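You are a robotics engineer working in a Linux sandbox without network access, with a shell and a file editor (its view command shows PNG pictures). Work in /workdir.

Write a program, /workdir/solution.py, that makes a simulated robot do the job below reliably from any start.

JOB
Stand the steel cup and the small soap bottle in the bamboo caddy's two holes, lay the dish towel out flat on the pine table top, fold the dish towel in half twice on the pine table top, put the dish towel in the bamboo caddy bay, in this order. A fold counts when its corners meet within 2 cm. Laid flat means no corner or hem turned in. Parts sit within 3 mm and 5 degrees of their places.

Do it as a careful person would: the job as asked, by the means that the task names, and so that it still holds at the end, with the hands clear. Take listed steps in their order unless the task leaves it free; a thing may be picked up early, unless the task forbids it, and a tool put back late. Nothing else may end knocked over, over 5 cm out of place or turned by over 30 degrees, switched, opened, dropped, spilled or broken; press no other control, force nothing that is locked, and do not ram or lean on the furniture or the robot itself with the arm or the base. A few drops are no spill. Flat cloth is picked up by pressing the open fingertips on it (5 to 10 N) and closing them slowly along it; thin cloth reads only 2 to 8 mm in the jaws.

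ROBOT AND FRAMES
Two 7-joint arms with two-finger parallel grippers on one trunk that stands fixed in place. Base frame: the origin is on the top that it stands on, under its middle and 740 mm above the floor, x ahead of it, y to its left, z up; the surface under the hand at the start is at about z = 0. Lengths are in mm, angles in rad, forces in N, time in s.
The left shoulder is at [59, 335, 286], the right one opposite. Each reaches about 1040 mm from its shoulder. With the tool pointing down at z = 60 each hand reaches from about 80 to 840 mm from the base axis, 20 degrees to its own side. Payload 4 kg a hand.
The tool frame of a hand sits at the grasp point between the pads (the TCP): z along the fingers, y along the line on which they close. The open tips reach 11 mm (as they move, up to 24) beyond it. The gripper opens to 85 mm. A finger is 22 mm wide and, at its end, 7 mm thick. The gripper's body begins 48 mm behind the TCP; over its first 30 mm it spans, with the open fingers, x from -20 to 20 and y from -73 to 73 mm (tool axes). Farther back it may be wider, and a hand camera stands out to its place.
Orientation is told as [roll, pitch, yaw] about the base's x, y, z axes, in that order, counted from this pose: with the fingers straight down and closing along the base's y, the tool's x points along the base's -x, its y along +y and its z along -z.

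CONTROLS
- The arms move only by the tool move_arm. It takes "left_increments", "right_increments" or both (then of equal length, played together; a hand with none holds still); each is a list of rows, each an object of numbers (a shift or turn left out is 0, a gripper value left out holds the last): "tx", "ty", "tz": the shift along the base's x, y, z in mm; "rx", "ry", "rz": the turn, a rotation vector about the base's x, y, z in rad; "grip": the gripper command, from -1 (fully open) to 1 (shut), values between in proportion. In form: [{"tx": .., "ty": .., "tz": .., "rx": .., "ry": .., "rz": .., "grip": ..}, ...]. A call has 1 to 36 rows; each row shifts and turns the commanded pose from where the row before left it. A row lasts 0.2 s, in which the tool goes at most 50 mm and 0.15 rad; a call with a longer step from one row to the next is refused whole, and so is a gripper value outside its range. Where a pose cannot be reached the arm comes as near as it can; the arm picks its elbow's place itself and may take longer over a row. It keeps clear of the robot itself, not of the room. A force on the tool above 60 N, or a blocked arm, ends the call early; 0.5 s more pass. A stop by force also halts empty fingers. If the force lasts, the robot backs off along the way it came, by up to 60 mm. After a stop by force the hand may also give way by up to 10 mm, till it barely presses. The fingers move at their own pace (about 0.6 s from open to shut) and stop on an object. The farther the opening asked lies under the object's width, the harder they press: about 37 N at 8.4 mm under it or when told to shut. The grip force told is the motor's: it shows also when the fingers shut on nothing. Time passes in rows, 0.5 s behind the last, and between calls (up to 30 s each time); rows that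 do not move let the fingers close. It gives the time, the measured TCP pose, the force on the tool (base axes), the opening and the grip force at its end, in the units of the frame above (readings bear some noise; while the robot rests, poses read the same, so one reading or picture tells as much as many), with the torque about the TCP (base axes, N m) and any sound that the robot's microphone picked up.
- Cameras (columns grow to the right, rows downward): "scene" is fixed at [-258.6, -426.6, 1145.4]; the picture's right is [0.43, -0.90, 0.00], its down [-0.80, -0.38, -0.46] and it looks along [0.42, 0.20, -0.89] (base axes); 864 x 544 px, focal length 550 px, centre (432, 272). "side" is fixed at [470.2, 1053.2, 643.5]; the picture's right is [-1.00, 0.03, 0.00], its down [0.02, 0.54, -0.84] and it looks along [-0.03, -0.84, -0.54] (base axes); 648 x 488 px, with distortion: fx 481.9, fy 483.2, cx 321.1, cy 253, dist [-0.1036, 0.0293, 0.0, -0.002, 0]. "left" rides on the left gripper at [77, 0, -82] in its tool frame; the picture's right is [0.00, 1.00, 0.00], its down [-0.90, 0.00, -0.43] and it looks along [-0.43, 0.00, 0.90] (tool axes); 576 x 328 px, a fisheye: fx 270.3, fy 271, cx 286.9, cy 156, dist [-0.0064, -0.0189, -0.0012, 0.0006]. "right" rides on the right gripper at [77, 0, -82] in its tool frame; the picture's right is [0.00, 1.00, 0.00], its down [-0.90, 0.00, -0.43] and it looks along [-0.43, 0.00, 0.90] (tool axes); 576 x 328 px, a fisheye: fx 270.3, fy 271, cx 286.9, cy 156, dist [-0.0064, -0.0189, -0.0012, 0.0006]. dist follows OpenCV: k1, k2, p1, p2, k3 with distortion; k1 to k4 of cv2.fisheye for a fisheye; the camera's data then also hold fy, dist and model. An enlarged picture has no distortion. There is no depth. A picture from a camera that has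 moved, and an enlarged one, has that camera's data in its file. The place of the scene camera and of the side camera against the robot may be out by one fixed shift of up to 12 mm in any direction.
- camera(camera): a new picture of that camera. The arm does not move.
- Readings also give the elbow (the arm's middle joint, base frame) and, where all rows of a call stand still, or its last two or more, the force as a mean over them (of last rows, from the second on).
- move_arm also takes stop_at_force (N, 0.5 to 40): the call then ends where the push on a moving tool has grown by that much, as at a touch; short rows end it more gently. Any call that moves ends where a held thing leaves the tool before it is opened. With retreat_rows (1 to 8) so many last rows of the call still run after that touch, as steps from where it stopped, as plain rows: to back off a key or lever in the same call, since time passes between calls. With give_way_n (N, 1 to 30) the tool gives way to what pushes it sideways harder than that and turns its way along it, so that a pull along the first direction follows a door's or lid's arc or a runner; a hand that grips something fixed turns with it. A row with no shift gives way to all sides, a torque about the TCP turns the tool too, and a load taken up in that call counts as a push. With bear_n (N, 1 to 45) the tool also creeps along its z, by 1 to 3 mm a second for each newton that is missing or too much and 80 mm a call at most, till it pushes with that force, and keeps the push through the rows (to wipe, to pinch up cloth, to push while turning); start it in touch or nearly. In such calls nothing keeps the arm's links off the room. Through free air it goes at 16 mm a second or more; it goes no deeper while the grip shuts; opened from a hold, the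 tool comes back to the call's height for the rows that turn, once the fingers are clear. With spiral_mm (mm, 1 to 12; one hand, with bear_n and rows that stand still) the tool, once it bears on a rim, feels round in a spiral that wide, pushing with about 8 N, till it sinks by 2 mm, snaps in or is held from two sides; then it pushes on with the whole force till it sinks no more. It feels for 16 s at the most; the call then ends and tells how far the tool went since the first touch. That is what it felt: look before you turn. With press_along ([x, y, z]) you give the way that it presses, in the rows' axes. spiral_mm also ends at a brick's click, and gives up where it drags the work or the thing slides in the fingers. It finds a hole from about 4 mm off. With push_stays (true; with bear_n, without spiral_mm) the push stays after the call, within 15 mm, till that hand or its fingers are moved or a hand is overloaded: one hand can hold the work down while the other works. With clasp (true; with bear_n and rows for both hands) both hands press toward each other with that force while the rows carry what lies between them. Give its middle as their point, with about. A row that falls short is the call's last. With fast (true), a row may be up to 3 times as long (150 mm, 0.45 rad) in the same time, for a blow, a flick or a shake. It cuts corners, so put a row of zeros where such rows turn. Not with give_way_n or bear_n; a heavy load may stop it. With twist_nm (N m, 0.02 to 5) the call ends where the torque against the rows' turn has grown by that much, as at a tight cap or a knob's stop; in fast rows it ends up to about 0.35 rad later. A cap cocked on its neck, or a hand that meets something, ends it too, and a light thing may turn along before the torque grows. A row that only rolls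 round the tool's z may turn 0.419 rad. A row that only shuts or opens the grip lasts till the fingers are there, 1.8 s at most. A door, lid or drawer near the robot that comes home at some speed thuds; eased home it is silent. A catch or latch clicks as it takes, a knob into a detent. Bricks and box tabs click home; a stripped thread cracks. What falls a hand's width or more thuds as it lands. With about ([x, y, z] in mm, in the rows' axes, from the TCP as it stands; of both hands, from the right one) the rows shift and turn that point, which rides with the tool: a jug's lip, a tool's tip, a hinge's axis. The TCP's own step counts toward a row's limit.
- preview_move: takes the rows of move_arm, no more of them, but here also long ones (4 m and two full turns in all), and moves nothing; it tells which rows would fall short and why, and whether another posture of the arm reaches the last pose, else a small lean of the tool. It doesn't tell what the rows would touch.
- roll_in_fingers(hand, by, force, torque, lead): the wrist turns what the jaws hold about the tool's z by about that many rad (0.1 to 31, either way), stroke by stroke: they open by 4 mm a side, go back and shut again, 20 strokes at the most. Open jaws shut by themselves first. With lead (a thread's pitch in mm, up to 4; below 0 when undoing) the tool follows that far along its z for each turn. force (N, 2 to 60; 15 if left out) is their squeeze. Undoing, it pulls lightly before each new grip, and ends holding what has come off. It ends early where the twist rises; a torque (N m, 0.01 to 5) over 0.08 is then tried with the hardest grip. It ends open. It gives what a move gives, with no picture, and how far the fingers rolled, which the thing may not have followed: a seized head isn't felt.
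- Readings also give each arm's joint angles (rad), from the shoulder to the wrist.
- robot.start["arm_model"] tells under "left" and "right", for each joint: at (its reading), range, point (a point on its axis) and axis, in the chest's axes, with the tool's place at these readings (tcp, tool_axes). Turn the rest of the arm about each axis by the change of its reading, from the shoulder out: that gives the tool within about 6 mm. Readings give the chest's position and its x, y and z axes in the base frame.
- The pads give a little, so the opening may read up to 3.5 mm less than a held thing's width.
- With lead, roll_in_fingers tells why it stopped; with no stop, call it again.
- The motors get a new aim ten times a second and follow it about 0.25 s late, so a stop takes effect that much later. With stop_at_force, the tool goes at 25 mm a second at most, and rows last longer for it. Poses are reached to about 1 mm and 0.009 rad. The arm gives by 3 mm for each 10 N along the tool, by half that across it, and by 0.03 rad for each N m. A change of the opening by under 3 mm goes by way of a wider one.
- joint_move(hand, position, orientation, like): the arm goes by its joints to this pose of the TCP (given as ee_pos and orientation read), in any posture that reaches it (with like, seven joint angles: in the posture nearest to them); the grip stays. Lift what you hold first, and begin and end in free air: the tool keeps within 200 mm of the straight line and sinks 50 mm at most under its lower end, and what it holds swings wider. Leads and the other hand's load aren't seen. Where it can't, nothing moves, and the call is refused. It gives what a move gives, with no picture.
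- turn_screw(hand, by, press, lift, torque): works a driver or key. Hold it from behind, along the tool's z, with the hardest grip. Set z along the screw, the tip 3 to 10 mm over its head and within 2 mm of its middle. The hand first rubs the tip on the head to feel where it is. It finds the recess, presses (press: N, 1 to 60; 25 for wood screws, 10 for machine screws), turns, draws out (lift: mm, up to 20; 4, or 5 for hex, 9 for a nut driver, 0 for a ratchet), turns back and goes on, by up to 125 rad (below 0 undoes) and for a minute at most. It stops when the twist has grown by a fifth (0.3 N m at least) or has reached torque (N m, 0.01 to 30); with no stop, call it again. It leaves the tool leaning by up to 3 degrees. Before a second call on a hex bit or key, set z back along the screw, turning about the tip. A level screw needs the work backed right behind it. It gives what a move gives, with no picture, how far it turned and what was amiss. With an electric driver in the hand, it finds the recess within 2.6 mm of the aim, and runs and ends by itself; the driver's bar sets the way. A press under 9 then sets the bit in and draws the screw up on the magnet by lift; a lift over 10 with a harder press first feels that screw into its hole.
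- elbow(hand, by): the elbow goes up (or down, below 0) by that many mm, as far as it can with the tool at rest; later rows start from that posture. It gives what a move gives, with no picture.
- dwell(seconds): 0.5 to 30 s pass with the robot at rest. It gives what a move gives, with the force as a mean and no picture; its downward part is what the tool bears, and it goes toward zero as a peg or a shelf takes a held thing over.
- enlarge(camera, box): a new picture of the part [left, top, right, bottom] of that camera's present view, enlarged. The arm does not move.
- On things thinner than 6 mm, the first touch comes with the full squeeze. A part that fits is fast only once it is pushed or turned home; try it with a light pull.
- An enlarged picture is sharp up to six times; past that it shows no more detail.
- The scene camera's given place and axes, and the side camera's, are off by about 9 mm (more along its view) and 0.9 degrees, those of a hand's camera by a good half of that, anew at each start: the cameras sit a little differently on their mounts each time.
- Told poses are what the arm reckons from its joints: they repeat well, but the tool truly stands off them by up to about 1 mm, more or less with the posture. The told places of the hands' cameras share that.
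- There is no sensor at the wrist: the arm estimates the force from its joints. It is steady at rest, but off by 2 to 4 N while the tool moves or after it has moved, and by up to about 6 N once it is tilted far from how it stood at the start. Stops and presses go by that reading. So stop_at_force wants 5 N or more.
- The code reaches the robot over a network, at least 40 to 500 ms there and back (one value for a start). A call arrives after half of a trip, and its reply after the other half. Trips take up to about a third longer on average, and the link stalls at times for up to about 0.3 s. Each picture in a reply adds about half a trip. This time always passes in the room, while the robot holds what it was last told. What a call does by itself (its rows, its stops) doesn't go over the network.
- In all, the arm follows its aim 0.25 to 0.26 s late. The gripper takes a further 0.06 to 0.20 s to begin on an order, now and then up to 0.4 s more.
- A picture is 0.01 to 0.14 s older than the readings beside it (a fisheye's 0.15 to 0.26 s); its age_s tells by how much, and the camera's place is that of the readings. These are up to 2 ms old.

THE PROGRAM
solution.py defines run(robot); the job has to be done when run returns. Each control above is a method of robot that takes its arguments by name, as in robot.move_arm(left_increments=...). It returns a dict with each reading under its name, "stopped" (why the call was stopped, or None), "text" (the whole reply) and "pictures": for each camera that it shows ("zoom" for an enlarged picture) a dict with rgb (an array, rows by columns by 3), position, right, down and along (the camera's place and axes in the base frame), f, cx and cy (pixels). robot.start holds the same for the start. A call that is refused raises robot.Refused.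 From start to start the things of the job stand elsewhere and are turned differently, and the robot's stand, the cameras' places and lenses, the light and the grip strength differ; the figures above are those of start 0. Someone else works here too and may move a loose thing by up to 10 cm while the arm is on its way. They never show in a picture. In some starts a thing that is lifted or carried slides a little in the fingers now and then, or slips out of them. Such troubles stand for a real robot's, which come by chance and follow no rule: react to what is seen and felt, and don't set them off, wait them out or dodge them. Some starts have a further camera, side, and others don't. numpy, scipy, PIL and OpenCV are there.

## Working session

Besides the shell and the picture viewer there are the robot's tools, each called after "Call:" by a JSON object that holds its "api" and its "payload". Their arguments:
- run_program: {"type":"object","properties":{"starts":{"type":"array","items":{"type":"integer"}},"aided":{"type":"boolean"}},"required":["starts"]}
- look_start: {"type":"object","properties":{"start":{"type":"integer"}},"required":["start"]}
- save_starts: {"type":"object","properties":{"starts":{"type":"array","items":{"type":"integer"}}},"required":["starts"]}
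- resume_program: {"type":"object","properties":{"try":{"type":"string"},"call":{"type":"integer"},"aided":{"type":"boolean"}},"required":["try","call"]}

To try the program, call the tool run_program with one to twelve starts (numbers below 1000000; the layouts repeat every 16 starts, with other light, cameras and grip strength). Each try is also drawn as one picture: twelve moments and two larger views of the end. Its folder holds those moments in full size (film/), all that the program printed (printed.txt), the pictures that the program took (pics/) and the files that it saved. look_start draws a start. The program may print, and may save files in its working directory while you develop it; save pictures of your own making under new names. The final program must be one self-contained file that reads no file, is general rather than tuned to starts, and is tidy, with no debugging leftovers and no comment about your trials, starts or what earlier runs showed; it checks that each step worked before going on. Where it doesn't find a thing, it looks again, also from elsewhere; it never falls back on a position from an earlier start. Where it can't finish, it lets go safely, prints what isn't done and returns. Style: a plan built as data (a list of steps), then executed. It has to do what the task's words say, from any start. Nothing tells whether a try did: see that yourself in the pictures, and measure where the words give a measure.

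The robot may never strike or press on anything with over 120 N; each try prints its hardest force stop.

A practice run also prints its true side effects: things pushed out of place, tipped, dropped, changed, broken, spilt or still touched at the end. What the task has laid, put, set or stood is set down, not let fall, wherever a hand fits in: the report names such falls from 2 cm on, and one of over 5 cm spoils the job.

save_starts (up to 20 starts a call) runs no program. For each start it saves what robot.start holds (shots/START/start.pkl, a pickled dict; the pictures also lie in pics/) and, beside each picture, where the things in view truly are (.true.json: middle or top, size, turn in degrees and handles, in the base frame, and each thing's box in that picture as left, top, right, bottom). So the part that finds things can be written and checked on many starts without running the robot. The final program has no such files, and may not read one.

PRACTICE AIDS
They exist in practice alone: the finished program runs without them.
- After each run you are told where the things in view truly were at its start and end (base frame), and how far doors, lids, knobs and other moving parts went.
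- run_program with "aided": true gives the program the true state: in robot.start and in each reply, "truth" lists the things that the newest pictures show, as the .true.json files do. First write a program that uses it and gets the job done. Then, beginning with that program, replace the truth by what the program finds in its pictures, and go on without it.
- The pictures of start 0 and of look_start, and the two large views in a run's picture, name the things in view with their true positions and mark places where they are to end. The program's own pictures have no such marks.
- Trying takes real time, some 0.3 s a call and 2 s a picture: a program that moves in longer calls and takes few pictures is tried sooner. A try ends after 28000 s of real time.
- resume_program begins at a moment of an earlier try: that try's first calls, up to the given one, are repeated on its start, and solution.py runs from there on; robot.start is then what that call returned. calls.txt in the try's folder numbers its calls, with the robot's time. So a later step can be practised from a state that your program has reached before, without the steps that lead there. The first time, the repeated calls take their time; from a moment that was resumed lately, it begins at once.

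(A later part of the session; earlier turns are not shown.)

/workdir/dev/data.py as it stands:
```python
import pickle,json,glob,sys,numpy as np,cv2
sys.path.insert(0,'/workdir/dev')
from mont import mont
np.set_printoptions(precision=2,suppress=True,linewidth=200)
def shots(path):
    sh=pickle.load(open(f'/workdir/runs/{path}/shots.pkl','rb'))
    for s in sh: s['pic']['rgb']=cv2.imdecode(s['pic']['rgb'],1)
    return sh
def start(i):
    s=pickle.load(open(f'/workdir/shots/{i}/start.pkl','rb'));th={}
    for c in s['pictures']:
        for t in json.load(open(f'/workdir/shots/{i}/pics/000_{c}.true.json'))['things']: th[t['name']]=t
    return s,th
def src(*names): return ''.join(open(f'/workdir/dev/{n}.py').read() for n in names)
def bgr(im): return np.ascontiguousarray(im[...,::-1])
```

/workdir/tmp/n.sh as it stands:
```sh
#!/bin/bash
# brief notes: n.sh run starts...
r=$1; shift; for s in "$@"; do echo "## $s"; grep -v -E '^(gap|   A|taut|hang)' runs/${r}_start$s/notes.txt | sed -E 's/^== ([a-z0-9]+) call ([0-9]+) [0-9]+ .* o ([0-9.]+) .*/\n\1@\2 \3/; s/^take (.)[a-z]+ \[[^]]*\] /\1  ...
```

Call:
{"api": "run_program", "payload": {"starts": [112,113,114,115,116,117,118,119,120,121,122,124], "aided": true}}

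```text
start 112: the program ran to its end; ended at 481 s after 187 calls; force stops 0; side effects: none; picture: runs/028_start112/film.png
truly, at the start (base frame, mm): steel brush cup middle [531.0, -520.0, 43.0], turned -88.0 degrees; small soap bottle middle [174.0, -535.0, 59.0], turned -99.0 degrees; dish towel middle [457.0, 392.0, 24.0], its own corners [[326.0, 427.0, 3.0], [436.0, 393.0, 2.0], [599.0, 332.0, 15.0], [430.0, 287.0, 1.0]], 24% lying open; pine table top top [348.0, -25.0, 0.0], turned -90.0 degrees; bamboo caddy bay top [444.0, -345.0, 6.0], turned -90.0 degrees; bamboo caddy middle [408.0, -345.0, 20.0], turned -90.0 degrees
truly, at the end (base frame, mm): steel brush cup middle [531.0, -520.0, 43.0], turned -88.0 degrees; small soap bottle middle [174.0, -535.0, 59.0], turned -99.0 degrees; dish towel middle [466.0, 24.0, 2.0], its own corners [[435.0, 234.0, 1.0], [404.0, 224.0, 16.0], [395.0, -186.0, 3.0], [435.0, -183.0, 1.0]], 50% lying open; pine table top top [348.0, -25.0, 0.0], turned -90.0 degrees; bamboo caddy bay top [444.0, -345.0, 6.0], turned -90.0 degrees; bamboo caddy middle [408.0, -345.0, 20.0], turned -90.0 degrees
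TROUBLE the towel's end is out of reach

start 113: the program ran to its end; ended at 410 s after 172 calls; force stops 0; side effects: none; picture: runs/028_start113/film.png
truly, at the start (base frame, mm): steel brush cup middle [255.0, -636.0, 43.0], turned -173.0 degrees; small soap bottle middle [391.0, -652.0, 59.0], turned 114.0 degrees; dish towel middle [516.0, 309.0, 19.0], its own corners [[417.0, 399.0, 6.0], [515.0, 321.0, 1.0], [626.0, 209.0, 2.0], [508.0, 268.0, 6.0]], 24% lying open; pine table top top [348.0, -125.0, 0.0], turned -90.0 degrees; bamboo caddy bay top [444.0, -445.0, 6.0], turned -90.0 degrees; bamboo caddy middle [408.0, -445.0, 20.0], turned -90.0 degrees
truly, at the end (base frame, mm): steel brush cup middle [255.0, -636.0, 43.0], turned -173.0 degrees; small soap bottle middle [391.0, -652.0, 59.0], turned 114.0 degrees; dish towel middle [433.0, -445.0, 17.0], its own corners [[342.0, -378.0, 38.0], [356.0, -406.0, 7.0], [369.0, -380.0, 7.0], [385.0, -403.0, 7.0]], 22% lying open; pine table top top [348.0, -125.0, 0.0], turned -90.0 degrees; bamboo caddy bay top [444.0, -445.0, 6.0], turned -90.0 degrees; bamboo caddy middle [408.0, -445.0, 20.0], turned -90.0 degrees

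start 114: the program ran to its end; ended at 577 s after 212 calls; force stops 0; side effects: none; picture: runs/028_start114/film.png
truly, at the start (base frame, mm): steel brush cup middle [405.0, -625.0, 43.0], turned -160.0 degrees; small soap bottle middle [73.0, -646.0, 59.0], turned 32.0 degrees; dish towel middle [489.0, 345.0, 28.0], its own corners [[371.0, 369.0, 2.0], [468.0, 346.0, 1.0], [609.0, 317.0, 2.0], [500.0, 234.0, 1.0]], 20% lying open; pine table top top [348.0, -125.0, 0.0], turned -90.0 degrees; bamboo caddy bay top [444.0, -445.0, 6.0], turned -90.0 degrees; bamboo caddy middle [408.0, -445.0, 20.0], turned -90.0 degrees
truly, at the end (base frame, mm): steel brush cup middle [405.0, -625.0, 43.0], turned -160.0 degrees; small soap bottle middle [73.0, -646.0, 59.0], turned 32.0 degrees; dish towel middle [449.0, -448.0, 17.0], its own corners [[356.0, -459.0, 16.0], [350.0, -383.0, 8.0], [354.0, -373.0, 7.0], [391.0, -386.0, 7.0]], 24% lying open; pine table top top [348.0, -125.0, 0.0], turned -90.0 degrees; bamboo caddy bay top [445.0, -445.0, 6.0], turned -90.0 degrees; bamboo caddy middle [408.0, -445.0, 20.0], turned -90.0 degrees

start 115: the program ran to its end; ended at 219 s after 96 calls; force stops 0; side effects: dish towel is still touched; picture: runs/028_start115/film.png
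truly, at the start (base frame, mm): steel brush cup middle [450.0, -506.0, 43.0], turned 35.0 degrees; small soap bottle middle [264.0, -549.0, 59.0], turned -79.0 degrees; dish towel middle [429.0, 356.0, 21.0], its own corners [[301.0, 362.0, 6.0], [411.0, 359.0, 1.0], [559.0, 358.0, 4.0], [456.0, 241.0, 1.0]], 23% lying open; pine table top top [348.0, -25.0, 0.0], turned -90.0 degrees; bamboo caddy bay top [444.0, -345.0, 6.0], turned -90.0 degrees; bamboo caddy middle [408.0, -345.0, 20.0], turned -90.0 degrees
truly, at the end (base frame, mm): steel brush cup middle [450.0, -506.0, 43.0], turned 35.0 degrees; small soap bottle middle [264.0, -549.0, 59.0], turned -79.0 degrees; dish towel middle [472.0, 26.0, 1.0], its own corners [[618.0, 234.0, 4.0], [330.0, 227.0, 18.0], [324.0, -179.0, 2.0], [614.0, -177.0, 14.0]], 99% lying open; pine table top top [348.0, -25.0, 0.0], turned -90.0 degrees; bamboo caddy bay top [444.0, -345.0, 6.0], turned -90.0 degrees; bamboo caddy middle [408.0, -345.0, 20.0], turned -90.0 degrees
TROUBLE the towel has moved

start 116: the program ran to its end; ended at 297 s after 113 calls; force stops 0; side effects: none; picture: runs/028_start116/film.png
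truly, at the start (base frame, mm): steel brush cup middle [207.0, -421.0, 43.0], turned 118.0 degrees; small soap bottle middle [376.0, -436.0, 59.0], turned 106.0 degrees; dish towel middle [361.0, 504.0, 26.0], its own corners [[234.0, 499.0, 4.0], [341.0, 495.0, 1.0], [491.0, 505.0, 13.0], [338.0, 408.0, 1.0]], 24% lying open; pine table top top [298.0, 75.0, 0.0], turned -90.0 degrees; bamboo caddy bay top [394.0, -245.0, 6.0], turned -90.0 degrees; bamboo caddy middle [358.0, -245.0, 20.0], turned -90.0 degrees
truly, at the end (base frame, mm): steel brush cup middle [207.0, -421.0, 43.0], turned 118.0 degrees; small soap bottle middle [376.0, -436.0, 59.0], turned 106.0 degrees; dish towel middle [374.0, -218.0, 24.0], its own corners [[302.0, -179.0, 7.0], [433.0, -197.0, 36.0], [404.0, -147.0, 43.0], [382.0, -124.0, 1.0]], 28% lying open; pine table top top [298.0, 75.0, 0.0], turned -90.0 degrees; bamboo caddy bay top [395.0, -245.0, 6.0], turned -90.0 degrees; bamboo caddy middle [358.0, -245.0, 20.0], turned -90.0 degrees

start 117: the program ran to its end; ended at 315 s after 134 calls; force stops 0; side effects: none; picture: runs/028_start117/film.png
truly, at the start (base frame, mm): steel brush cup middle [511.0, -624.0, 43.0], turned -83.0 degrees; small soap bottle middle [326.0, -639.0, 59.0], turned 171.0 degrees; dish towel middle [491.0, 305.0, 20.0], its own corners [[368.0, 355.0, 2.0], [486.0, 304.0, 1.0], [605.0, 238.0, 3.0], [468.0, 216.0, 1.0]], 22% lying open; pine table top top [348.0, -125.0, 0.0], turned -90.0 degrees; bamboo caddy bay top [444.0, -445.0, 6.0], turned -90.0 degrees; bamboo caddy middle [408.0, -445.0, 20.0], turned -90.0 degrees
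truly, at the end (base frame, mm): steel brush cup middle [511.0, -624.0, 43.0], turned -83.0 degrees; small soap bottle middle [326.0, -639.0, 59.0], turned 171.0 degrees; dish towel middle [435.0, -450.0, 18.0], its own corners [[353.0, -372.0, 12.0], [353.0, -383.0, 7.0], [359.0, -382.0, 7.0], [384.0, -417.0, 8.0]], 22% lying open; pine table top top [348.0, -125.0, 0.0], turned -90.0 degrees; bamboo caddy bay top [445.0, -445.0, 6.0], turned -90.0 degrees; bamboo caddy middle [408.0, -445.0, 20.0], turned -90.0 degrees

start 118: the program ran to its end; ended at 339 s after 142 calls; force stops 0; side effects: none; picture: runs/028_start118/film.png
truly, at the start (base frame, mm): steel brush cup middle [312.0, -553.0, 43.0], turned 96.0 degrees; small soap bottle middle [421.0, -520.0, 59.0], turned 16.0 degrees; dish towel middle [428.0, 367.0, 25.0], its own corners [[299.0, 347.0, 6.0], [418.0, 357.0, 1.0], [559.0, 350.0, 2.0], [409.0, 278.0, 1.0]], 23% lying open; pine table top top [348.0, -25.0, 0.0], turned -90.0 degrees; bamboo caddy bay top [444.0, -345.0, 6.0], turned -90.0 degrees; bamboo caddy middle [408.0, -345.0, 20.0], turned -90.0 degrees
truly, at the end (base frame, mm): steel brush cup middle [312.0, -553.0, 43.0], turned 96.0 degrees; small soap bottle middle [421.0, -520.0, 59.0], turned 16.0 degrees; dish towel middle [465.0, 24.0, 3.0], its own corners [[405.0, 233.0, 1.0], [403.0, 227.0, 15.0], [395.0, -186.0, 4.0], [399.0, -178.0, 1.0]], 50% lying open; pine table top top [348.0, -25.0, 0.0], turned -90.0 degrees; bamboo caddy bay top [444.0, -345.0, 6.0], turned -90.0 degrees; bamboo caddy middle [408.0, -345.0, 20.0], turned -90.0 degrees
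TROUBLE the towel's end is out of reach

start 119: the program ran to its end; ended at 431 s after 173 calls; force stops 0; side effects: dish towel is still touched; picture: runs/028_start119/film.png
truly, at the start (base frame, mm): steel brush cup middle [27.0, -491.0, 43.0], turned 131.0 degrees; small soap bottle middle [339.0, -553.0, 59.0], turned -56.0 degrees; dish towel middle [340.0, 351.0, 18.0], its own corners [[250.0, 429.0, 4.0], [339.0, 354.0, 1.0], [435.0, 242.0, 2.0], [289.0, 250.0, 1.0]], 22% lying open; pine table top top [248.0, -25.0, 0.0], turned -90.0 degrees; bamboo caddy bay top [344.0, -345.0, 6.0], turned -90.0 degrees; bamboo caddy middle [308.0, -345.0, 20.0], turned -90.0 degrees
truly, at the end (base frame, mm): steel brush cup middle [27.0, -491.0, 43.0], turned 131.0 degrees; small soap bottle middle [339.0, -553.0, 59.0], turned -56.0 degrees; dish towel middle [467.0, -39.0, 2.0], its own corners [[585.0, 188.0, 5.0], [297.0, 144.0, 17.0], [342.0, -241.0, 1.0], [608.0, -209.0, 20.0]], 98% lying open; pine table top top [248.0, -25.0, 0.0], turned -90.0 degrees; bamboo caddy bay top [344.0, -345.0, 6.0], turned -90.0 degrees; bamboo caddy middle [308.0, -345.0, 20.0], turned -90.0 degrees
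TROUBLE the towel has moved

start 120: the program ran to its end; ended at 238 s after 101 calls; force stops 0; side effects: none; picture: runs/028_start120/film.png
truly, at the start (base frame, mm): steel brush cup middle [456.0, -514.0, 43.0], turned 96.0 degrees; small soap bottle middle [241.0, -541.0, 59.0], turned -60.0 degrees; dish towel middle [453.0, 336.0, 19.0], its own corners [[319.0, 374.0, 3.0], [437.0, 335.0, 2.0], [588.0, 300.0, 2.0], [407.0, 240.0, 2.0]], 26% lying open; pine table top top [348.0, -25.0, 0.0], turned -90.0 degrees; bamboo caddy bay top [444.0, -345.0, 6.0], turned -90.0 degrees; bamboo caddy middle [408.0, -345.0, 20.0], turned -90.0 degrees
truly, at the end (base frame, mm): steel brush cup middle [456.0, -514.0, 43.0], turned 96.0 degrees; small soap bottle middle [241.0, -541.0, 59.0], turned -60.0 degrees; dish towel middle [463.0, 25.0, 2.0], its own corners [[396.0, 235.0, 2.0], [402.0, 232.0, 2.0], [399.0, -183.0, 1.0], [395.0, -182.0, 1.0]], 51% lying open; pine table top top [348.0, -25.0, 0.0], turned -90.0 degrees; bamboo caddy bay top [444.0, -345.0, 6.0], turned -90.0 degrees; bamboo caddy middle [408.0, -345.0, 20.0], turned -90.0 degrees
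TROUBLE the towel's end is out of reach

start 121: the program ran to its end; ended at 423 s after 170 calls; force stops 0; side effects: none; picture: runs/028_start121/film.png
truly, at the start (base frame, mm): steel brush cup middle [116.0, -709.0, 43.0], turned 132.0 degrees; small soap bottle middle [87.0, -630.0, 59.0], turned -88.0 degrees; dish towel middle [354.0, 263.0, 22.0], its own corners [[267.0, 357.0, 4.0], [348.0, 280.0, 1.0], [461.0, 167.0, 1.0], [325.0, 212.0, 1.0]], 22% lying open; pine table top top [298.0, -175.0, 0.0], turned -90.0 degrees; bamboo caddy bay top [394.0, -495.0, 6.0], turned -90.0 degrees; bamboo caddy middle [358.0, -495.0, 20.0], turned -90.0 degrees
truly, at the end (base frame, mm): steel brush cup middle [116.0, -709.0, 43.0], turned 132.0 degrees; small soap bottle middle [87.0, -630.0, 59.0], turned -88.0 degrees; dish towel middle [460.0, -35.0, 6.0], its own corners [[318.0, 153.0, 1.0], [616.0, 144.0, 1.0], [588.0, -127.0, 18.0], [326.0, -130.0, 4.0]], 76% lying open; pine table top top [298.0, -175.0, 0.0], turned -90.0 degrees; bamboo caddy bay top [394.0, -495.0, 6.0], turned -90.0 degrees; bamboo caddy middle [358.0, -495.0, 20.0], turned -90.0 degrees
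TROUBLE late

start 122: the program ran to its end; ended at 532 s after 223 calls; force stops 0; side effects: none; picture: runs/028_start122/film.png
truly, at the start (base frame, mm): steel brush cup middle [411.0, -551.0, 43.0], turned -179.0 degrees; small soap bottle middle [249.0, -564.0, 59.0], turned -72.0 degrees; dish towel middle [500.0, 409.0, 20.0], its own corners [[367.0, 424.0, 4.0], [493.0, 410.0, 2.0], [641.0, 384.0, 4.0], [450.0, 324.0, 2.0]], 26% lying open; pine table top top [348.0, -25.0, 0.0], turned -90.0 degrees; bamboo caddy bay top [444.0, -345.0, 6.0], turned -90.0 degrees; bamboo caddy middle [408.0, -345.0, 20.0], turned -90.0 degrees
truly, at the end (base frame, mm): steel brush cup middle [411.0, -551.0, 43.0], turned -179.0 degrees; small soap bottle middle [249.0, -564.0, 59.0], turned -72.0 degrees; dish towel middle [436.0, -348.0, 16.0], its own corners [[368.0, -252.0, 7.0], [366.0, -300.0, 7.0], [391.0, -295.0, 7.0], [401.0, -299.0, 7.0]], 27% lying open; pine table top top [348.0, -25.0, 0.0], turned -90.0 degrees; bamboo caddy bay top [445.0, -345.0, 6.0], turned -90.0 degrees; bamboo caddy middle [408.0, -345.0, 20.0], turned -90.0 degrees

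start 124: the program ran to its end; ended at 383 s after 149 calls; force stops 0; side effects: none; picture: runs/028_start124/film.png
truly, at the start (base frame, mm): steel brush cup middle [400.0, -443.0, 43.0], turned -71.0 degrees; small soap bottle middle [196.0, -406.0, 59.0], turned 54.0 degrees; dish towel middle [541.0, 448.0, 26.0], its own corners [[407.0, 469.0, 5.0], [528.0, 453.0, 1.0], [681.0, 418.0, 2.0], [549.0, 363.0, 1.0]], 21% lying open; pine table top top [348.0, 75.0, 0.0], turned -90.0 degrees; bamboo caddy bay top [444.0, -245.0, 6.0], turned -90.0 degrees; bamboo caddy middle [408.0, -245.0, 20.0], turned -90.0 degrees
truly, at the end (base frame, mm): steel brush cup middle [400.0, -443.0, 43.0], turned -71.0 degrees; small soap bottle middle [196.0, -406.0, 59.0], turned 54.0 degrees; dish towel middle [493.0, 196.0, 3.0], its own corners [[357.0, 408.0, 1.0], [578.0, 397.0, 5.0], [594.0, -18.0, 1.0], [344.0, -4.0, 1.0]], 89% lying open; pine table top top [348.0, 75.0, 0.0], turned -90.0 degrees; bamboo caddy bay top [444.0, -245.0, 6.0], turned -90.0 degrees; bamboo caddy middle [408.0, -245.0, 20.0], turned -90.0 degrees
TROUBLE late
```

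```bash
cd /workdir; tmp/n.sh 028 112 113 114 115 116 117 | cut -c1-420
```

```text
## 112
{'pullz': 90, 'sweep': 2.0, 'inset1': 14, 'inset2': 70, 'bite2': (36, 48, 0, 0), 'bite3': (48, 56, 3, 1), 'rel2': 'lift'}
s1@3 0.24; pull right [477. -33.]; r 1.3 0.25 [ 3. -6.]
s2@21 0.69; lay [] 0.9; l -1.1 -0.25 [3. 0.]; r -0.8 0 [2. 0.]
s3@44 0.96; stroke right wedge True 0.6; stroke left wedge True 0.6
s4@74 0.96; lay ['left', 'right'] 0.9; l 1.4 0 [ 2. -4.]; r 1.5 -0.5 None; TROUBLE the towel has moved
s5@89 0.96; lay [] 0.9; l 1.3 0 [4. 0.]; r 1.3 -0.25 [3. 0.]
s6@110 0.99; stroke right shut 0 0.0; stroke left wedge True 0.6
s7@138 1.0; lay ['left', 'right'] 0.9; l 1.5 0 [ 2. -4.]; r 1.5 0 [ 3. -7.]
s8@164 1.0; l 1.6 0 [6. 3.]; r -1.6 0 [5. 0.]; PAIRS 32 31 ALL 420 3.2
fold1@186 0.5; END the towel's end is out of reach; 
## 113
{'pullz': 160, 'sweep': 3.0, 'inset1': 14, 'inset2': 70, 'bite2': (42, 50, 1.5, 0), 'bite3': (50, 60, 3, 0.4), 'rel2': 'lift'}
s1@3 0.24; pull right [ 488. -119.]; r 0.7 0 None; TROUBLE the towel has moved
s2@16 0.24; pull right [ 488. -116.]; r 0.8 0 [-14. 14.]
s3@32 0.58; lay [] 0.9; l -1.3 0 [1. 0.]; r -1.3 0 [0. 0.]
s4@57 0.91; stroke left wedge True 0.6; stroke right wedge 0 0.6
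s5@84 0.94; lay ['left', 'right'] 0.9; l -1.5 -0.3 [3. 0.]; r 1.3 0 [ 1. -1.]
s6@109 0.99; l 1.6 0 [ 0. -2.]; r -1.5 0 [-1. -6.]; PAIRS 28 39 ALL 422 2.3
fold1@134 0.5; r 0.0 0 [0. 0.]; top2 350 419 15 160|432 -20 168|395 -189 9|401 -183 1 o 0.28 top 174 s 38 235 12 255; PAIRS 38 12 ALL 255 4.0; slid [-7. 21.] [-2. 23.] lean -0.3 4.0; land2 356 416 -133 29|430 -163 28|397 -191 8|402 -185 1 o 0.26 top 52 s 33 48 10 61; PAIRS 33 10 ALL 65 4.0
fold2@154 0.26; r 0.0 0 [ 0. -1.]; grip3 386 410 -167 29|406 -176 6|396 -181 3|403 -175 1 o 0.23 top 39 s 25 12 9 30; PAIRS 25 9 ALL 33 3.3; PAIRS 34 14 ALL 51 3.3; land3 399 344 -377 38|356 -406 7|369 -380 7|385 -403 7 o 0.21 top 49 s 44 29 28 58; PAIRS 44 28 ALL 58 3.3
stow@172 0.22; 
## 114
{'pullz': 90, 'sweep': 2.0, 'inset1': 22, 'inset2': 70, 'bite2': (42, 50, 1.5, 0), 'bite3': (48, 56, 3, 1), 'rel2': 'lift'}
s1@6 0.2; pull right [486. -72.]; r 1.8 0.25 [-3. 2.]; TROUBLE the towel is not in the fingers
s2@19 0.21; pull right [486. -74.]; r 1.6 0.25 [-3. 0.]; TROUBLE the towel is not in the fingers
s3@30 0.2; pull right [485. -76.]; r 1.2 0 [-3. 1.]; TROUBLE the towel is not in the fingers
s4@41 0.21; pull right [483. -75.]; r 1.1 0 [-3. 0.]; TROUBLE the towel is not in the fingers
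s5@52 0.21; pull right [481. -74.]; r 1.0 0 [-4. 1.]
s6@65 0.49; lay [] 0.9; l -1.2 0 [-3. 0.]; r -1.1 0 [-6. 6.]
s7@90 0.81; stroke left wedge True 0.6; stroke right wedge True 0.6; TROUBLE the fingertips met no table
s8@128 0.92; lay ['left', 'right'] 0.9; l -1.6 0 [-4. -2.]; r -1.6 0 [-3. 1.]
s9@151 0.99; l 1.6 0 [-3. 2.]; r -1.6 0 [-3. 1.]; PAIRS 98 33 ALL 422 2.3
fold1@173 0.48; r 0.0 0 [0. 0.]; top2 508 473 4 137|421 -34 170|397 -186 4|414 -154 1 o 0.29 top 180 s 72 226 36 217; PAIRS 72 36 ALL 244 3.2; slid [-15. 23.] [-2. 22.] lean -0.3 3.2; land2 515 474 -135 4|416 -177 31|398 -190 1|414 -157 1 o 0.25 top 52 s 77 37 37 64; PAIRS 77 37 ALL 94 3.2
fold2@193 0.26; r 0.0 0 [-6. 3.]; grip3 554 483 -168 10|411 -192 12|400 -196 1|416 -161 1 o 0.22 top 45 s 76 16 38 68; PAIRS 76 38 ALL 88 4.8; PAIRS 86 38 ALL 106 4.4; land3 568 370 -472 16|351 -383 10|354 -374 7|392 -386 7 o 0.22 top 50 s 91 10 40 89; PAIRS 91 40 ALL 100 4.4
stow@212 0.24; 
## 115
{'pullz': 160, 'sweep': 3.0, 'inset1': 22, 'inset2': 70, 'bite2': (42, 50, 1.5, 0.5), 'bite3': (50, 60, 3, 0.4), 'rel2': 'sweep'}
s1@5 0.23; pull right [471. -56.]; r -1.3 0 [ 3. -4.]
s2@23 0.68; lay [] 0.9; l -0.8 0 [-3. -1.]; r -0.8 0 [-2. 2.]
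s3@48 0.97; stroke left wedge True 0.6
s4@63 1.0; lay ['left', 'right'] 0.9; l -1.6 0 [1. 2.]; r -1.7 0 [ 3. -1.]
s5@87 0.99; l 1.6 0 [1. 1.]; r -1.6 0 None; END the towel has moved; 
## 116
{'pullz': 90, 'sweep': 2.0, 'inset1': 22, 'inset2': 55, 'bite2': (42, 50, 1.5, 0.5), 'bite3': (48, 56, 3, 1), 'rel2': 'lift'}
s1@7 0.24; pull right [449. 94.]; r 1.6 0.5 [-3. 0.]
s2@22 0.74; lay [] 0.9; l -1.0 -0.5 [-3. 3.]; r 2.4 -0.25 [-4. 1.]
s3@50 0.99; l 1.6 0 [-1. 1.]; r -1.6 0 [-3. 1.]; PAIRS 47 61 ALL 435 1.9
fold1@76 0.6; l -2.7 -0.3 [-3. 1.]; top2 237 383 141 145|391 259 1|475 -87 1|376 -67 1 o 0.45 top 162 s 186 356 101 253; PAIRS 186 101 ALL 356 2.7; slid [-5. 11.] [-1. 8.] lean 0.0 2.7; land2 244 391 -17 16|370 156 1|479 -91 1|381 -77 1 o 0.38 top 33 s 175 270 99 63; PAIRS 175 99 ALL 270 2.7
fold2@95 0.38; r -0.2 -0.3 [-8. -1.]; grip3 276 386 -67 8|366 141 1|479 -88 1|379 -76 1 o 0.34 top 40 s 209 255 101 13; PAIRS 209 101 ALL 255 3.4; PAIRS 199 48 ALL 211 3.0; land3 289 302 -179 7|426 -211 42|404 -147 43|382 -124 1 o 0.26 top 58 s 133 68 53 97; PAIRS 133 53 ALL 133 3.0
stow@113 0.28; 
## 117
{'pullz': 90, 'sweep': 2.0, 'inset1': 14, 'inset2': 70, 'bite2': (36, 48, 0, 0), 'bite3': (50, 60, 3, 0.4), 'rel2': 'sweep'}
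s1@7 0.22; pull right [ 485. -112.]; r 1.7 0.25 [-3. 1.]
s2@23 0.57; lay [] 0.9; l -1.5 0 [-1. 1.]; r -1.0 0 [-6. 6.]
s3@48 0.77; lay ['left', 'right'] 0.9; l 1.3 0 [0. 3.]; r -1.9 0 [0. 0.]
s4@73 1.0; l 1.6 0 [0. 1.]; r -1.5 0 [ 0. -1.]; PAIRS 34 15 ALL 418 2.9
fold1@93 0.51; r 0.0 0 [0. 0.]; top2 258 421 23 148|419 -6 182|396 -191 1|418 -168 3 o 0.28 top 182 s 45 260 32 240; PAIRS 45 32 ALL 261 7.6; slid [-2. 20.] [-1. 19.] lean 0.0 7.6; land2 263 423 -127 10|421 -155 47|397 -195 1|419 -173 3 o 0.25 top 47 s 46 66 31 47; PAIRS 46 31 ALL 73 7.6
fold2@115 0.25; r 0.0 0 [0. 1.]; grip3 297 410 -164 28|419 -182 4|401 -186 1|423 -163 2 o 0.23 top 43 s 31 19 32 29; PAIRS 31 32 ALL 36 8.4; PAIRS 51 29 ALL 59 6.1; land3 309 353 -372 13|353 -383 7|359 -382 7|384 -417 8 o 0.21 top 48 s 13 6 43 55; PAIRS 13 43 ALL 55 6.1
stow@134 0.22; 
```

```bash
cd /workdir; tmp/n.sh 028 118 119 120 121 122 124 | cut -c1-420; cat tmp/ov.py tmp/raw.py
```

```text
## 118
{'pullz': 90, 'sweep': 3.0, 'inset1': 22, 'inset2': 70, 'bite2': (36, 48, 0, 0), 'bite3': (48, 56, 3, 1), 'rel2': 'lift'}
s1@7 0.23; pull right [471. -44.]; r 1.6 0.25 [0. 2.]
s2@25 0.71; lay [] 0.9; l -1.4 -0.25 [0. 2.]; r -0.8 0 [0. 0.]
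s3@53 0.96; stroke left wedge True 0.6; stroke right wedge True 0.6; stroke left shut 0 0.0
s4@95 0.96; lay ['left', 'right'] 0.9; l -1.6 0 [1. 0.]; r -1.6 0 [ 0. -1.]
s5@120 1.0; l 1.6 0 [2. 2.]; r -1.5 0 [-1. 0.]; PAIRS 47 32 ALL 421 2.9
fold1@141 0.5; END the towel's end is out of reach; 
## 119
{'pullz': 90, 'sweep': 3.0, 'inset1': 14, 'inset2': 55, 'bite2': (42, 50, 1.5, 0.5), 'bite3': (50, 60, 3, 0.4), 'rel2': 'lift'}
s1@5 0.22; pull right [409. -63.]; r 1.2 0 [ 2. -3.]; TROUBLE the towel is not in the fingers
s2@27 0.24; pull right [408. -68.]; r 1.1 0 [ 0. -2.]
s3@41 0.59; lay [] 0.9; l -0.8 -0.25 [-3. 2.]; r 2.6 -0.3 [-3. -1.]
s4@72 0.99; stroke right wedge 0 0.6; TROUBLE the corner is out of reach
s5@91 0.97; lay ['left', 'right'] 0.3; l -2.1 -0.3 [-3. -3.]; r 1.6 -0.25 [-3. -3.]
s6@127 0.98; stroke right wedge True 0.6
s7@156 0.98; l -1.4 0 [ 0. -3.]; r 1.7 -0.25 None; END the towel has moved; 
## 120
{'pullz': 90, 'sweep': 3.0, 'inset1': 14, 'inset2': 55, 'bite2': (42, 50, 1.5, 0.5), 'bite3': (60, 68, 3, 1), 'rel2': 'lift'}
s1@5 0.26; pull right [477. -87.]; r 1.2 0 [3. 3.]
s2@24 0.72; lay [] 0.9; l -1.1 -0.25 [1. 3.]; r -0.9 0 [0. 3.]
s3@51 0.98; stroke left shut 0 0.0; stroke left wedge True 0.6
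s4@78 0.99; l 1.5 0 [3. 2.]; r -1.6 0 [ 2. -6.]; PAIRS 6 20 ALL 419 2.9
fold1@100 0.51; END the towel's end is out of reach; 
## 121
{'pullz': 90, 'sweep': 2.0, 'inset1': 14, 'inset2': 55, 'bite2': (42, 50, 1.5, 0), 'bite3': (50, 60, 3, 0.4), 'rel2': 'lift'}
s1@5 0.22; pull right [ 462. -143.]; r 0.5 0 [-5. 0.]
s2@22 0.5; lay [] 0.9; l -0.8 0 [-2. 0.]; r 2.9 -0.5 [10. 0.]; TROUBLE the arms have no room to go on
s3@45 0.52; lay [] 0.9; l -0.8 0 [-1. 1.]; r 2.7 -0.5 [ 9. -2.]
s4@76 0.86; stroke left wedge 0 0.6; TROUBLE the fingertips met no table
s5@86 0.86; lay ['left', 'right'] 0.9; l 1.6 0 [0. 0.]; r 1.2 0.3 [-7. 4.]
s6@114 0.9; stroke left wedge 0 0.6; TROUBLE the fingertips met no table
s7@120 0.91; stroke left shut 0 0.0; stroke right wedge True 0.45; TROUBLE the corner is out of reach
s8@144 0.85; lay ['left', 'right'] 0.9; l 1.4 0 [-3. -2.]; r 1.7 0.25 [-1. 2.]
s9@170 0.76; END late; 
## 122
{'pullz': 160, 'sweep': 3.0, 'inset1': 22, 'inset2': 70, 'bite2': (36, 48, 0, 0), 'bite3': (48, 56, 3, 1), 'rel2': 'sweep'}
s1@7 0.26; pull right [492. -9.]; r 1.6 0.25 [-4. 0.]
s2@26 0.53; lay [] 0.9; l -1.3 0 [-3. 0.]; r -0.9 0 [-12. 4.]
s3@51 0.61; lay ['left', 'right'] 0.9; l 1.5 0 [-3. 2.]; r -1.6 0 [-3. -2.]
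s4@75 0.99; stroke left wedge 0 0.6
s5@84 0.99; stroke left wedge True 0.6
s6@99 1.0; lay ['left', 'right'] 0.6; l -1.3 0 [-3. -2.]; r -1.2 0 [-3. -2.]
s7@121 0.99; stroke left shut 0 0.0
s8@128 0.99; stroke left wedge 0 0.6
s9@141 1.0; lay ['left', 'right'] 0.9; l -1.2 -0.3 [-2. -3.]; r -1.6 0 [-1. -3.]
s10@164 0.99; l 1.6 0 [-2. 0.]; r -1.6 0 [-3. -2.]; PAIRS 27 4 ALL 418 2.4
fold1@185 0.5; r 0.4 0.55 [13. 0.]; top2 474 447 60 144|424 63 179|404 -157 8|406 -156 3 o 0.27 top 179 s 42 279 5 261; PAIRS 42 5 ALL 282 5.3; slid [-3. 25.] [ 6. 26.] lean 0.2 5.3; land2 480 422 -77 14|419 -95 55|404 -158 8|405 -157 3 o 0.26 top 55 s 45 80 5 83; PAIRS 45 5 ALL 83 5.3
fold2@204 0.28; r -0.1 0 [-11. 0.]; grip3 512 365 -167 22|383 -164 1|393 -183 3|395 -182 1 o 0.25 top 40 s 28 22 3 40; PAIRS 28 3 ALL 40 4.0; PAIRS 57 10 ALL 62 3.3; land3 524 368 -252 7|366 -300 7|391 -295 7|401 -299 7 o 0.24 top 54 s 48 25 11 57; PAIRS 48 11 ALL 57 3.5
stow@223 0.27; 
## 124
{'pullz': 160, 'sweep': 3.0, 'inset1': 22, 'inset2': 55, 'bite2': (42, 50, 1.5, 0.5), 'bite3': (60, 68, 3, 1), 'rel2': 'lift'}
s1@5 0.21; pull left [499. 44.]; l -1.6 0 [-3. 0.]
s2@20 0.62; lay [] 0.9; l -1.1 0 [-1. 8.]; r -0.8 0 [-1. 10.]
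s3@42 0.71; lay ['left', 'right'] 0.9; l -1.5 0 [-2. 0.]; r -1.3 0 [-3. 0.]
s4@67 0.99; stroke left wedge False 0.6
s5@81 1.0; stroke left shut 0 0.0
s6@92 1.0; lay ['left', 'right'] 0.6; l -1.8 -0.3 [2. 0.]; r -1.4 0 [-3. 6.]
s7@112 0.89; stroke left shut 0 0.0; stroke right wedge 0 0.6; TROUBLE the fingertips met no table
s8@127 0.93; stroke left wedge 0 0.6; stroke right shut 0 0.0
s9@149 0.89; END late; 
exec(open('/workdir/tmp/views.py').read())
# ov.py cols size half run[:tags] : rectified survey pictures round the true centre, with true corners
cols,size,half=map(int,sys.argv[1:4]); ims=[]
for a in sys.argv[4:]:
    r,_,tags=a.partition(':'); r=r.replace('.','_start'); sh=shots(r); vs={int(n.split()[1]):(v,w) for n,v,w in towel_views([r])}
    last=None
    for k,s in enumerate(sh):
        t=s['tag']; ok=(t in tags.split(',') or str(k) in tags.split(',') or t.replace('spread','s') in tags.split(',')) if tags else t[:4] in('spre','fold','stow')
        if not ok or k not in vs: continue
        v,w=vs[k]; c=np.array(w['own_corners']); mid=(np.minimum(c[:,:2].min(0),w['centre'][:2])+np.maximum(c[:,:2].max(0),w['centre'][:2]))/2 if w['lies_open']>.4 else np.array(w['centre'][:2]); G=Grid(mid-half,mid+half,2*half/size)
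        acc=np.zeros(G.xy.shape[:2]+(3,),np.float32); wt=np.zeros(G.xy.shape[:2]+(1,),np.float32)
        for j in range(k,k-3,-1):
            if j not in vs or np.abs(np.array(vs[j][1]['own_corners'])-c).max()>2 or vs[j][0].position[2]<250: break
            u=vs[j][0]; f=(u.read(u.free(),G.level(2))[...,None]>.99)*(wt==0); acc+=f*u.read(u.rgb,G.level(2)); wt+=f
        if not wt.any(): acc=v.read(v.rgb,G.level(2))
        im=np.clip(bgr(acc[::-1,::-1])*1.2,0,255).astype(np.uint8)[:size,:size].copy()
        P=lambda p:tuple((size-1-(np.asarray(p)[:2]-G.low)/G.step)[::-1].round().astype(int).tolist())
        for i,p in enumerate(c): cv2.circle(im,P(p),2,(255,0,0),-1); cv2.putText(im,str(i),P(p[:2]+[4,-4]),0,.5,(255,0,0),1)
        cv2.putText(im,f"{r.replace('_start','.')} {k} {t} {w['lies_open']}",(4,14),0,.45,(255,255,0),1); ims.append(im)
mont(ims,'/workdir/tmp/a.png',cols,size); print(len(ims))
import sys; sys.path.insert(0,'/workdir/dev')
from data import *
# raw.py cols size run[:tags] ...
cols,size=map(int,sys.argv[1:3]); ims=[]
for a in sys.argv[3:]:
    r,_,tags=a.partition(':'); r=r.replace('.','_start')
    for k,s in enumerate(shots(r)):
        if tags and s['tag'] not in tags.split(',') and str(k) not in tags.split(','): continue
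        im=bgr(s['pic']['rgb']); im=cv2.resize(im,(size,int(size*im.shape[0]/im.shape[1])),interpolation=cv2.INTER_AREA); cv2.putText(im,f"{r.replace('_start','.')} {k} {s['tag']}",(4,16),0,.5,(255,255,0),1); ims.append(im)
mont(ims,'/workdir/tmp/a.png',cols,size); print(len(ims))
```

```bash
cd /workdir; python3 tmp/ov.py 4 400 240 028.112:s8,fold1 028.113:s6,fold1 028.114:s9,fold1 028.116:s3,fold1 028.117:s4,fold1 028.118:s5,fold1 028.120:s4,fold1 028.122:s10,fold1
```

```text
16
```

View /workdir/tmp/a.png

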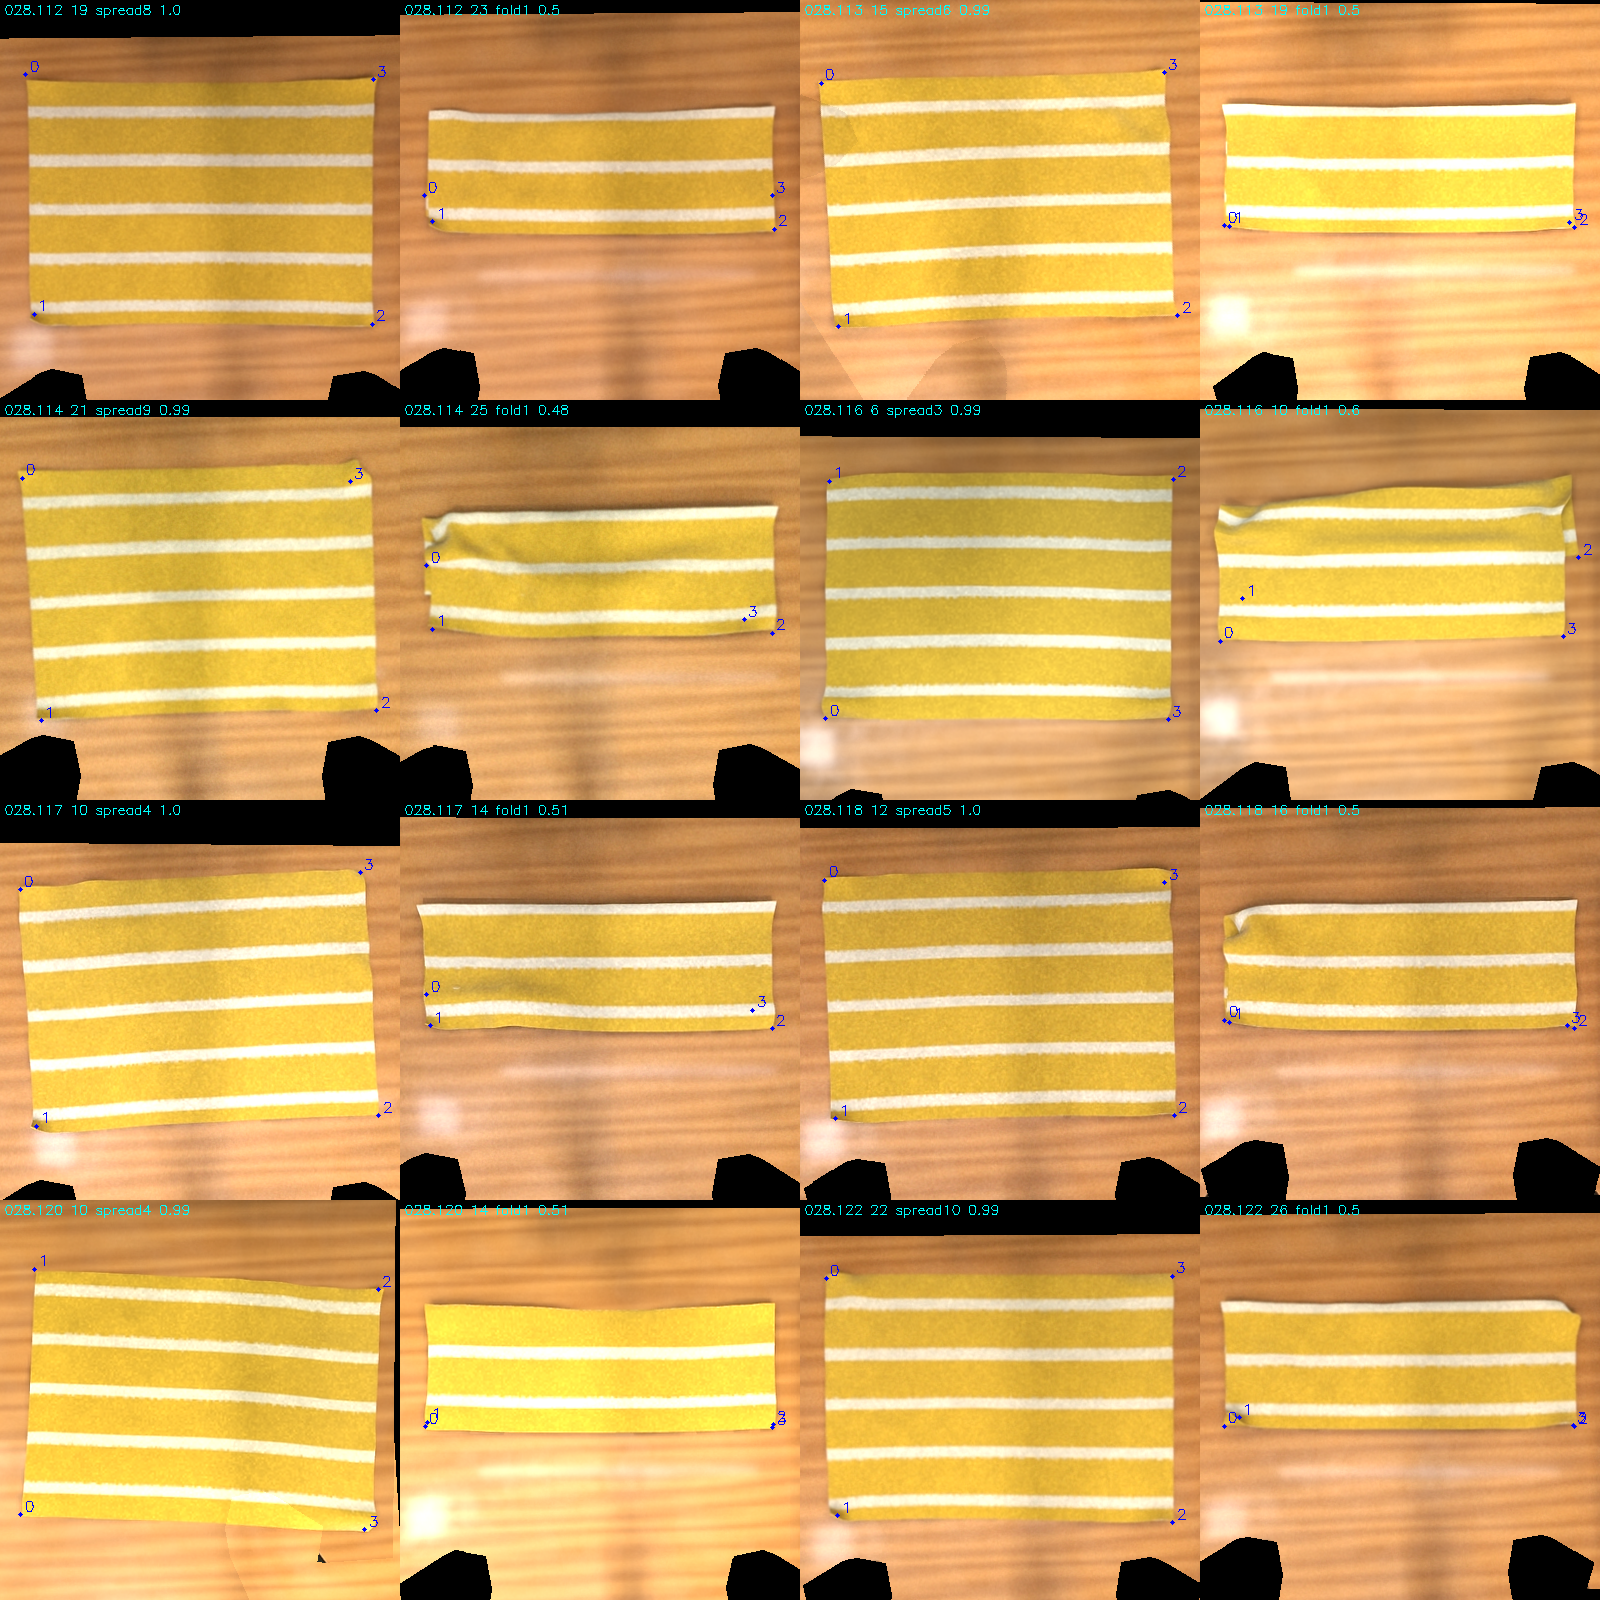

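```bash
cd /workdir; ls -l --time-style=full-iso runs/028_start11[2-4]/ | head -30; ls -l --time-style=full-iso solution.py; for s in 112 113 115 117 118 120 122; do echo "## $s"; grep -E '^(==|lay|stroke|hang1)' runs/028_start$s/notes.txt | sed -E 's/^== ([a-z0-9]+) call [0-9]+ ([0-9]+) [-0-9]+ [-0-9]+ ([0-9]+)\|[-0-9]+ [-0-9]+ ([0-9]+)\|[-0-9]+ [-0-9]+ ([0-9]+)\|[-0-9]+ [-0-9]+ ([0-9]+) o ([0-9.]+).*/\1 t\2 z \3 \4 \5 \6 o\7/' | cut -c1-110| tr '\n' ';'; echo; done
```

```text
runs/028_start112/:
total 12616
-rw-r--r-- 1 agent agent     3824 1970-01-01 00:00:00.000000000 +0000 calls.txt
drwxr-xr-x 2 agent agent     4096 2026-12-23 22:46:54.775794600 +0000 film
-rw-r--r-- 1 agent agent  1599304 1970-01-01 00:00:00.000000000 +0000 film.png
-rw-r--r-- 1 agent agent   612340 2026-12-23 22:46:32.973114031 +0000 log.pkl
-rw-r--r-- 1 agent agent     2783 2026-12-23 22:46:32.959793803 +0000 notes.txt
drwxr-xr-x 2 agent agent     4096 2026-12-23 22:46:24.979793511 +0000 pics
-rw-r--r-- 1 agent agent       40 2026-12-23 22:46:32.959793803 +0000 printed.txt
-rw-r--r-- 1 agent agent 10578768 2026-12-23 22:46:32.968198901 +0000 shots.pkl
-rw-r--r-- 1 agent agent   101877 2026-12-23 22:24:35.115472661 +0000 solution.py

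runs/028_start113/:
total 16136
-rw-r--r-- 1 agent agent     3495 1970-01-01 00:00:00.000000000 +0000 calls.txt
drwxr-xr-x 2 agent agent     4096 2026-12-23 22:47:06.819795040 +0000 film
-rw-r--r-- 1 agent agent  1660421 1970-01-01 00:00:00.000000000 +0000 film.png
-rw-r--r-- 1 agent agent   532224 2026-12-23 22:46:47.762559089 +0000 log.pkl
-rw-r--r-- 1 agent agent     2878 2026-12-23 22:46:47.754016060 +0000 notes.txt
drwxr-xr-x 2 agent agent     4096 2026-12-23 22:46:47.501189275 +0000 pics
-rw-r--r-- 1 agent agent        0 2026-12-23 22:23:50.837810020 +0000 printed.txt
-rw-r--r-- 1 agent agent 14208066 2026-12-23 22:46:47.755794343 +0000 shots.pkl
-rw-r--r-- 1 agent agent   101877 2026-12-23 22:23:50.259092415 +0000 solution.py

runs/028_start114/:
total 19920
-rw-r--r-- 1 agent agent     4327 1970-01-01 00:00:00.000000000 +0000 calls.txt
drwxr-xr-x 2 agent agent     4096 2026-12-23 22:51:58.867805714 +0000 film
-rw-r--r-- 1 agent agent  1588945 1970-01-01 00:00:00.000000000 +0000 film.png
-rw-r--r-- 1 agent agent   687639 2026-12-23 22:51:12.331537040 +0000 log.pkl
-rw-r--r-- 1 agent agent 101877 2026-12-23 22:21:28.723738824 +0000 solution.py
## 112
spread1 t5 z 3 2 15 1 o0.24;spread2 t47 z 1 1 3 2 o0.69;lay [] 0.9;spread3 t112 z 1 1 3 1 o0.96;stroke right wedge True 0.6;stroke left wedge True 0.6;spread4 t190 z 1 1 34 1 o0.96;lay ['left', 'right'] 0.9;spread5 t230 z 1 1 34 1 o0.96;lay [] 0.9;spread6 t288 z 2 1 4 1 o0.99;stroke right shut 0 0.0;stroke left wedge True 0.6;spread7 t353 z 1 1 4 1 o1.0;lay ['left', 'right'] 0.9;spread8 t419 z 7 16 4 17 o1.0;hang1 461 378 233 26|350 224 38|359 -187 25|389 -183 29 o 0.12 top 172 s 32 411 31 416;fold1 t476 z 1 16 3 1 o0.5;
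## 113
spread1 t4 z 6 1 2 6 o0.24;spread2 t36 z 6 1 2 6 o0.24;spread3 t75 z 1 1 1 1 o0.58;lay [] 0.9;spread4 t130 z 1 1 3 2 o0.91;stroke left wedge True 0.6;stroke right wedge 0 0.6;spread5 t191 z 1 1 3 2 o0.94;lay ['left', 'right'] 0.9;spread6 t266 z 3 11 9 10 o0.99;hang1 310 374 209 27|348 200 33|354 -213 30|390 -197 31 o 0.1 top 174 s 28 413 39 406;fold1 t323 z 1 12 9 1 o0.5;fold2 t365 z 30 4 3 1 o0.26;stow t409 z 38 7 7 7 o0.22;
## 115
spread1 t10 z 6 1 4 1 o0.23;spread2 t53 z 1 1 3 1 o0.68;lay [] 0.9;spread3 t113 z 2 1 6 1 o0.97;stroke left wedge True 0.6;spread4 t143 z 2 1 7 1 o1.0;lay ['left', 'right'] 0.9;spread5 t203 z 4 18 2 14 o0.99;
## 117
spread1 t12 z 2 1 3 1 o0.22;spread2 t57 z 5 1 1 1 o0.57;lay [] 0.9;spread3 t120 z 1 1 10 1 o0.77;lay ['left', 'right'] 0.9;spread4 t186 z 6 18 1 1 o1.0;hang1 217 376 207 29|344 203 39|355 -210 26|357 -197 34 o 0.1 top 174 s 34 413 15 404;fold1 t231 z 1 14 1 3 o0.51;fold2 t276 z 31 4 1 2 o0.25;stow t314 z 12 7 7 8 o0.22;
## 118
spread1 t18 z 6 1 2 1 o0.23;spread2 t60 z 1 1 3 1 o0.71;lay [] 0.9;spread3 t125 z 1 1 2 2 o0.96;stroke left wedge True 0.6;stroke right wedge True 0.6;stroke left shut 0 0.0;spread4 t224 z 1 1 2 2 o0.96;lay ['left', 'right'] 0.9;spread5 t289 z 7 17 6 18 o1.0;hang1 322 369 234 42|327 213 41|354 -187 29|383 -177 37 o 0.13 top 173 s 47 401 32 411;fold1 t335 z 1 15 4 1 o0.5;
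## 120
spread1 t10 z 3 2 2 2 o0.26;spread2 t54 z 1 1 4 1 o0.72;lay [] 0.9;spread3 t126 z 3 1 7 1 o0.98;stroke left shut 0 0.0;stroke left wedge True 0.6;spread4 t183 z 1 1 7 1 o0.99;hang1 221 363 236 26|365 231 29|379 -183 24|359 -181 25 o 0.11 top 172 s 6 414 20 417;fold1 t234 z 2 2 1 1 o0.51;
## 122
spread1 t16 z 4 2 4 2 o0.26;spread2 t57 z 1 1 1 1 o0.53;lay [] 0.9;spread3 t123 z 1 1 2 1 o0.61;lay ['left', 'right'] 0.9;spread4 t183 z 1 18 1 1 o0.99;stroke left wedge 0 0.6;spread5 t201 z 1 18 1 1 o0.99;stroke left wedge True 0.6;spread6 t234 z 1 18 1 1 o1.0;lay ['left', 'right'] 0.6;spread7 t295 z 8 1 7 13 o0.99;stroke left shut 0 0.0;spread8 t309 z 7 1 7 13 o0.99;stroke left wedge 0 0.6;spread9 t337 z 6 1 8 12 o1.0;lay ['left', 'right'] 0.9;spread10 t396 z 1 19 7 1 o0.99;hang1 429 355 235 28|337 219 41|357 -183 31|356 -180 28 o 0.09 top 173 s 27 403 4 415;fold1 t447 z 5 26 8 3 o0.5;fold2 t491 z 22 1 3 1 o0.28;stow t531 z 7 7 7 7 o0.27;
```

```bash
cd /workdir; python3 tmp/raw.py 4 400 028.112:hang1 028.117:hang1 028.116:hang1 028.120:hang1 028.113:top2,land2,fold2,grip3,hang3,land3,stow 028.117:land2,fold2,hang3,land3,stow
```

```text
16
```

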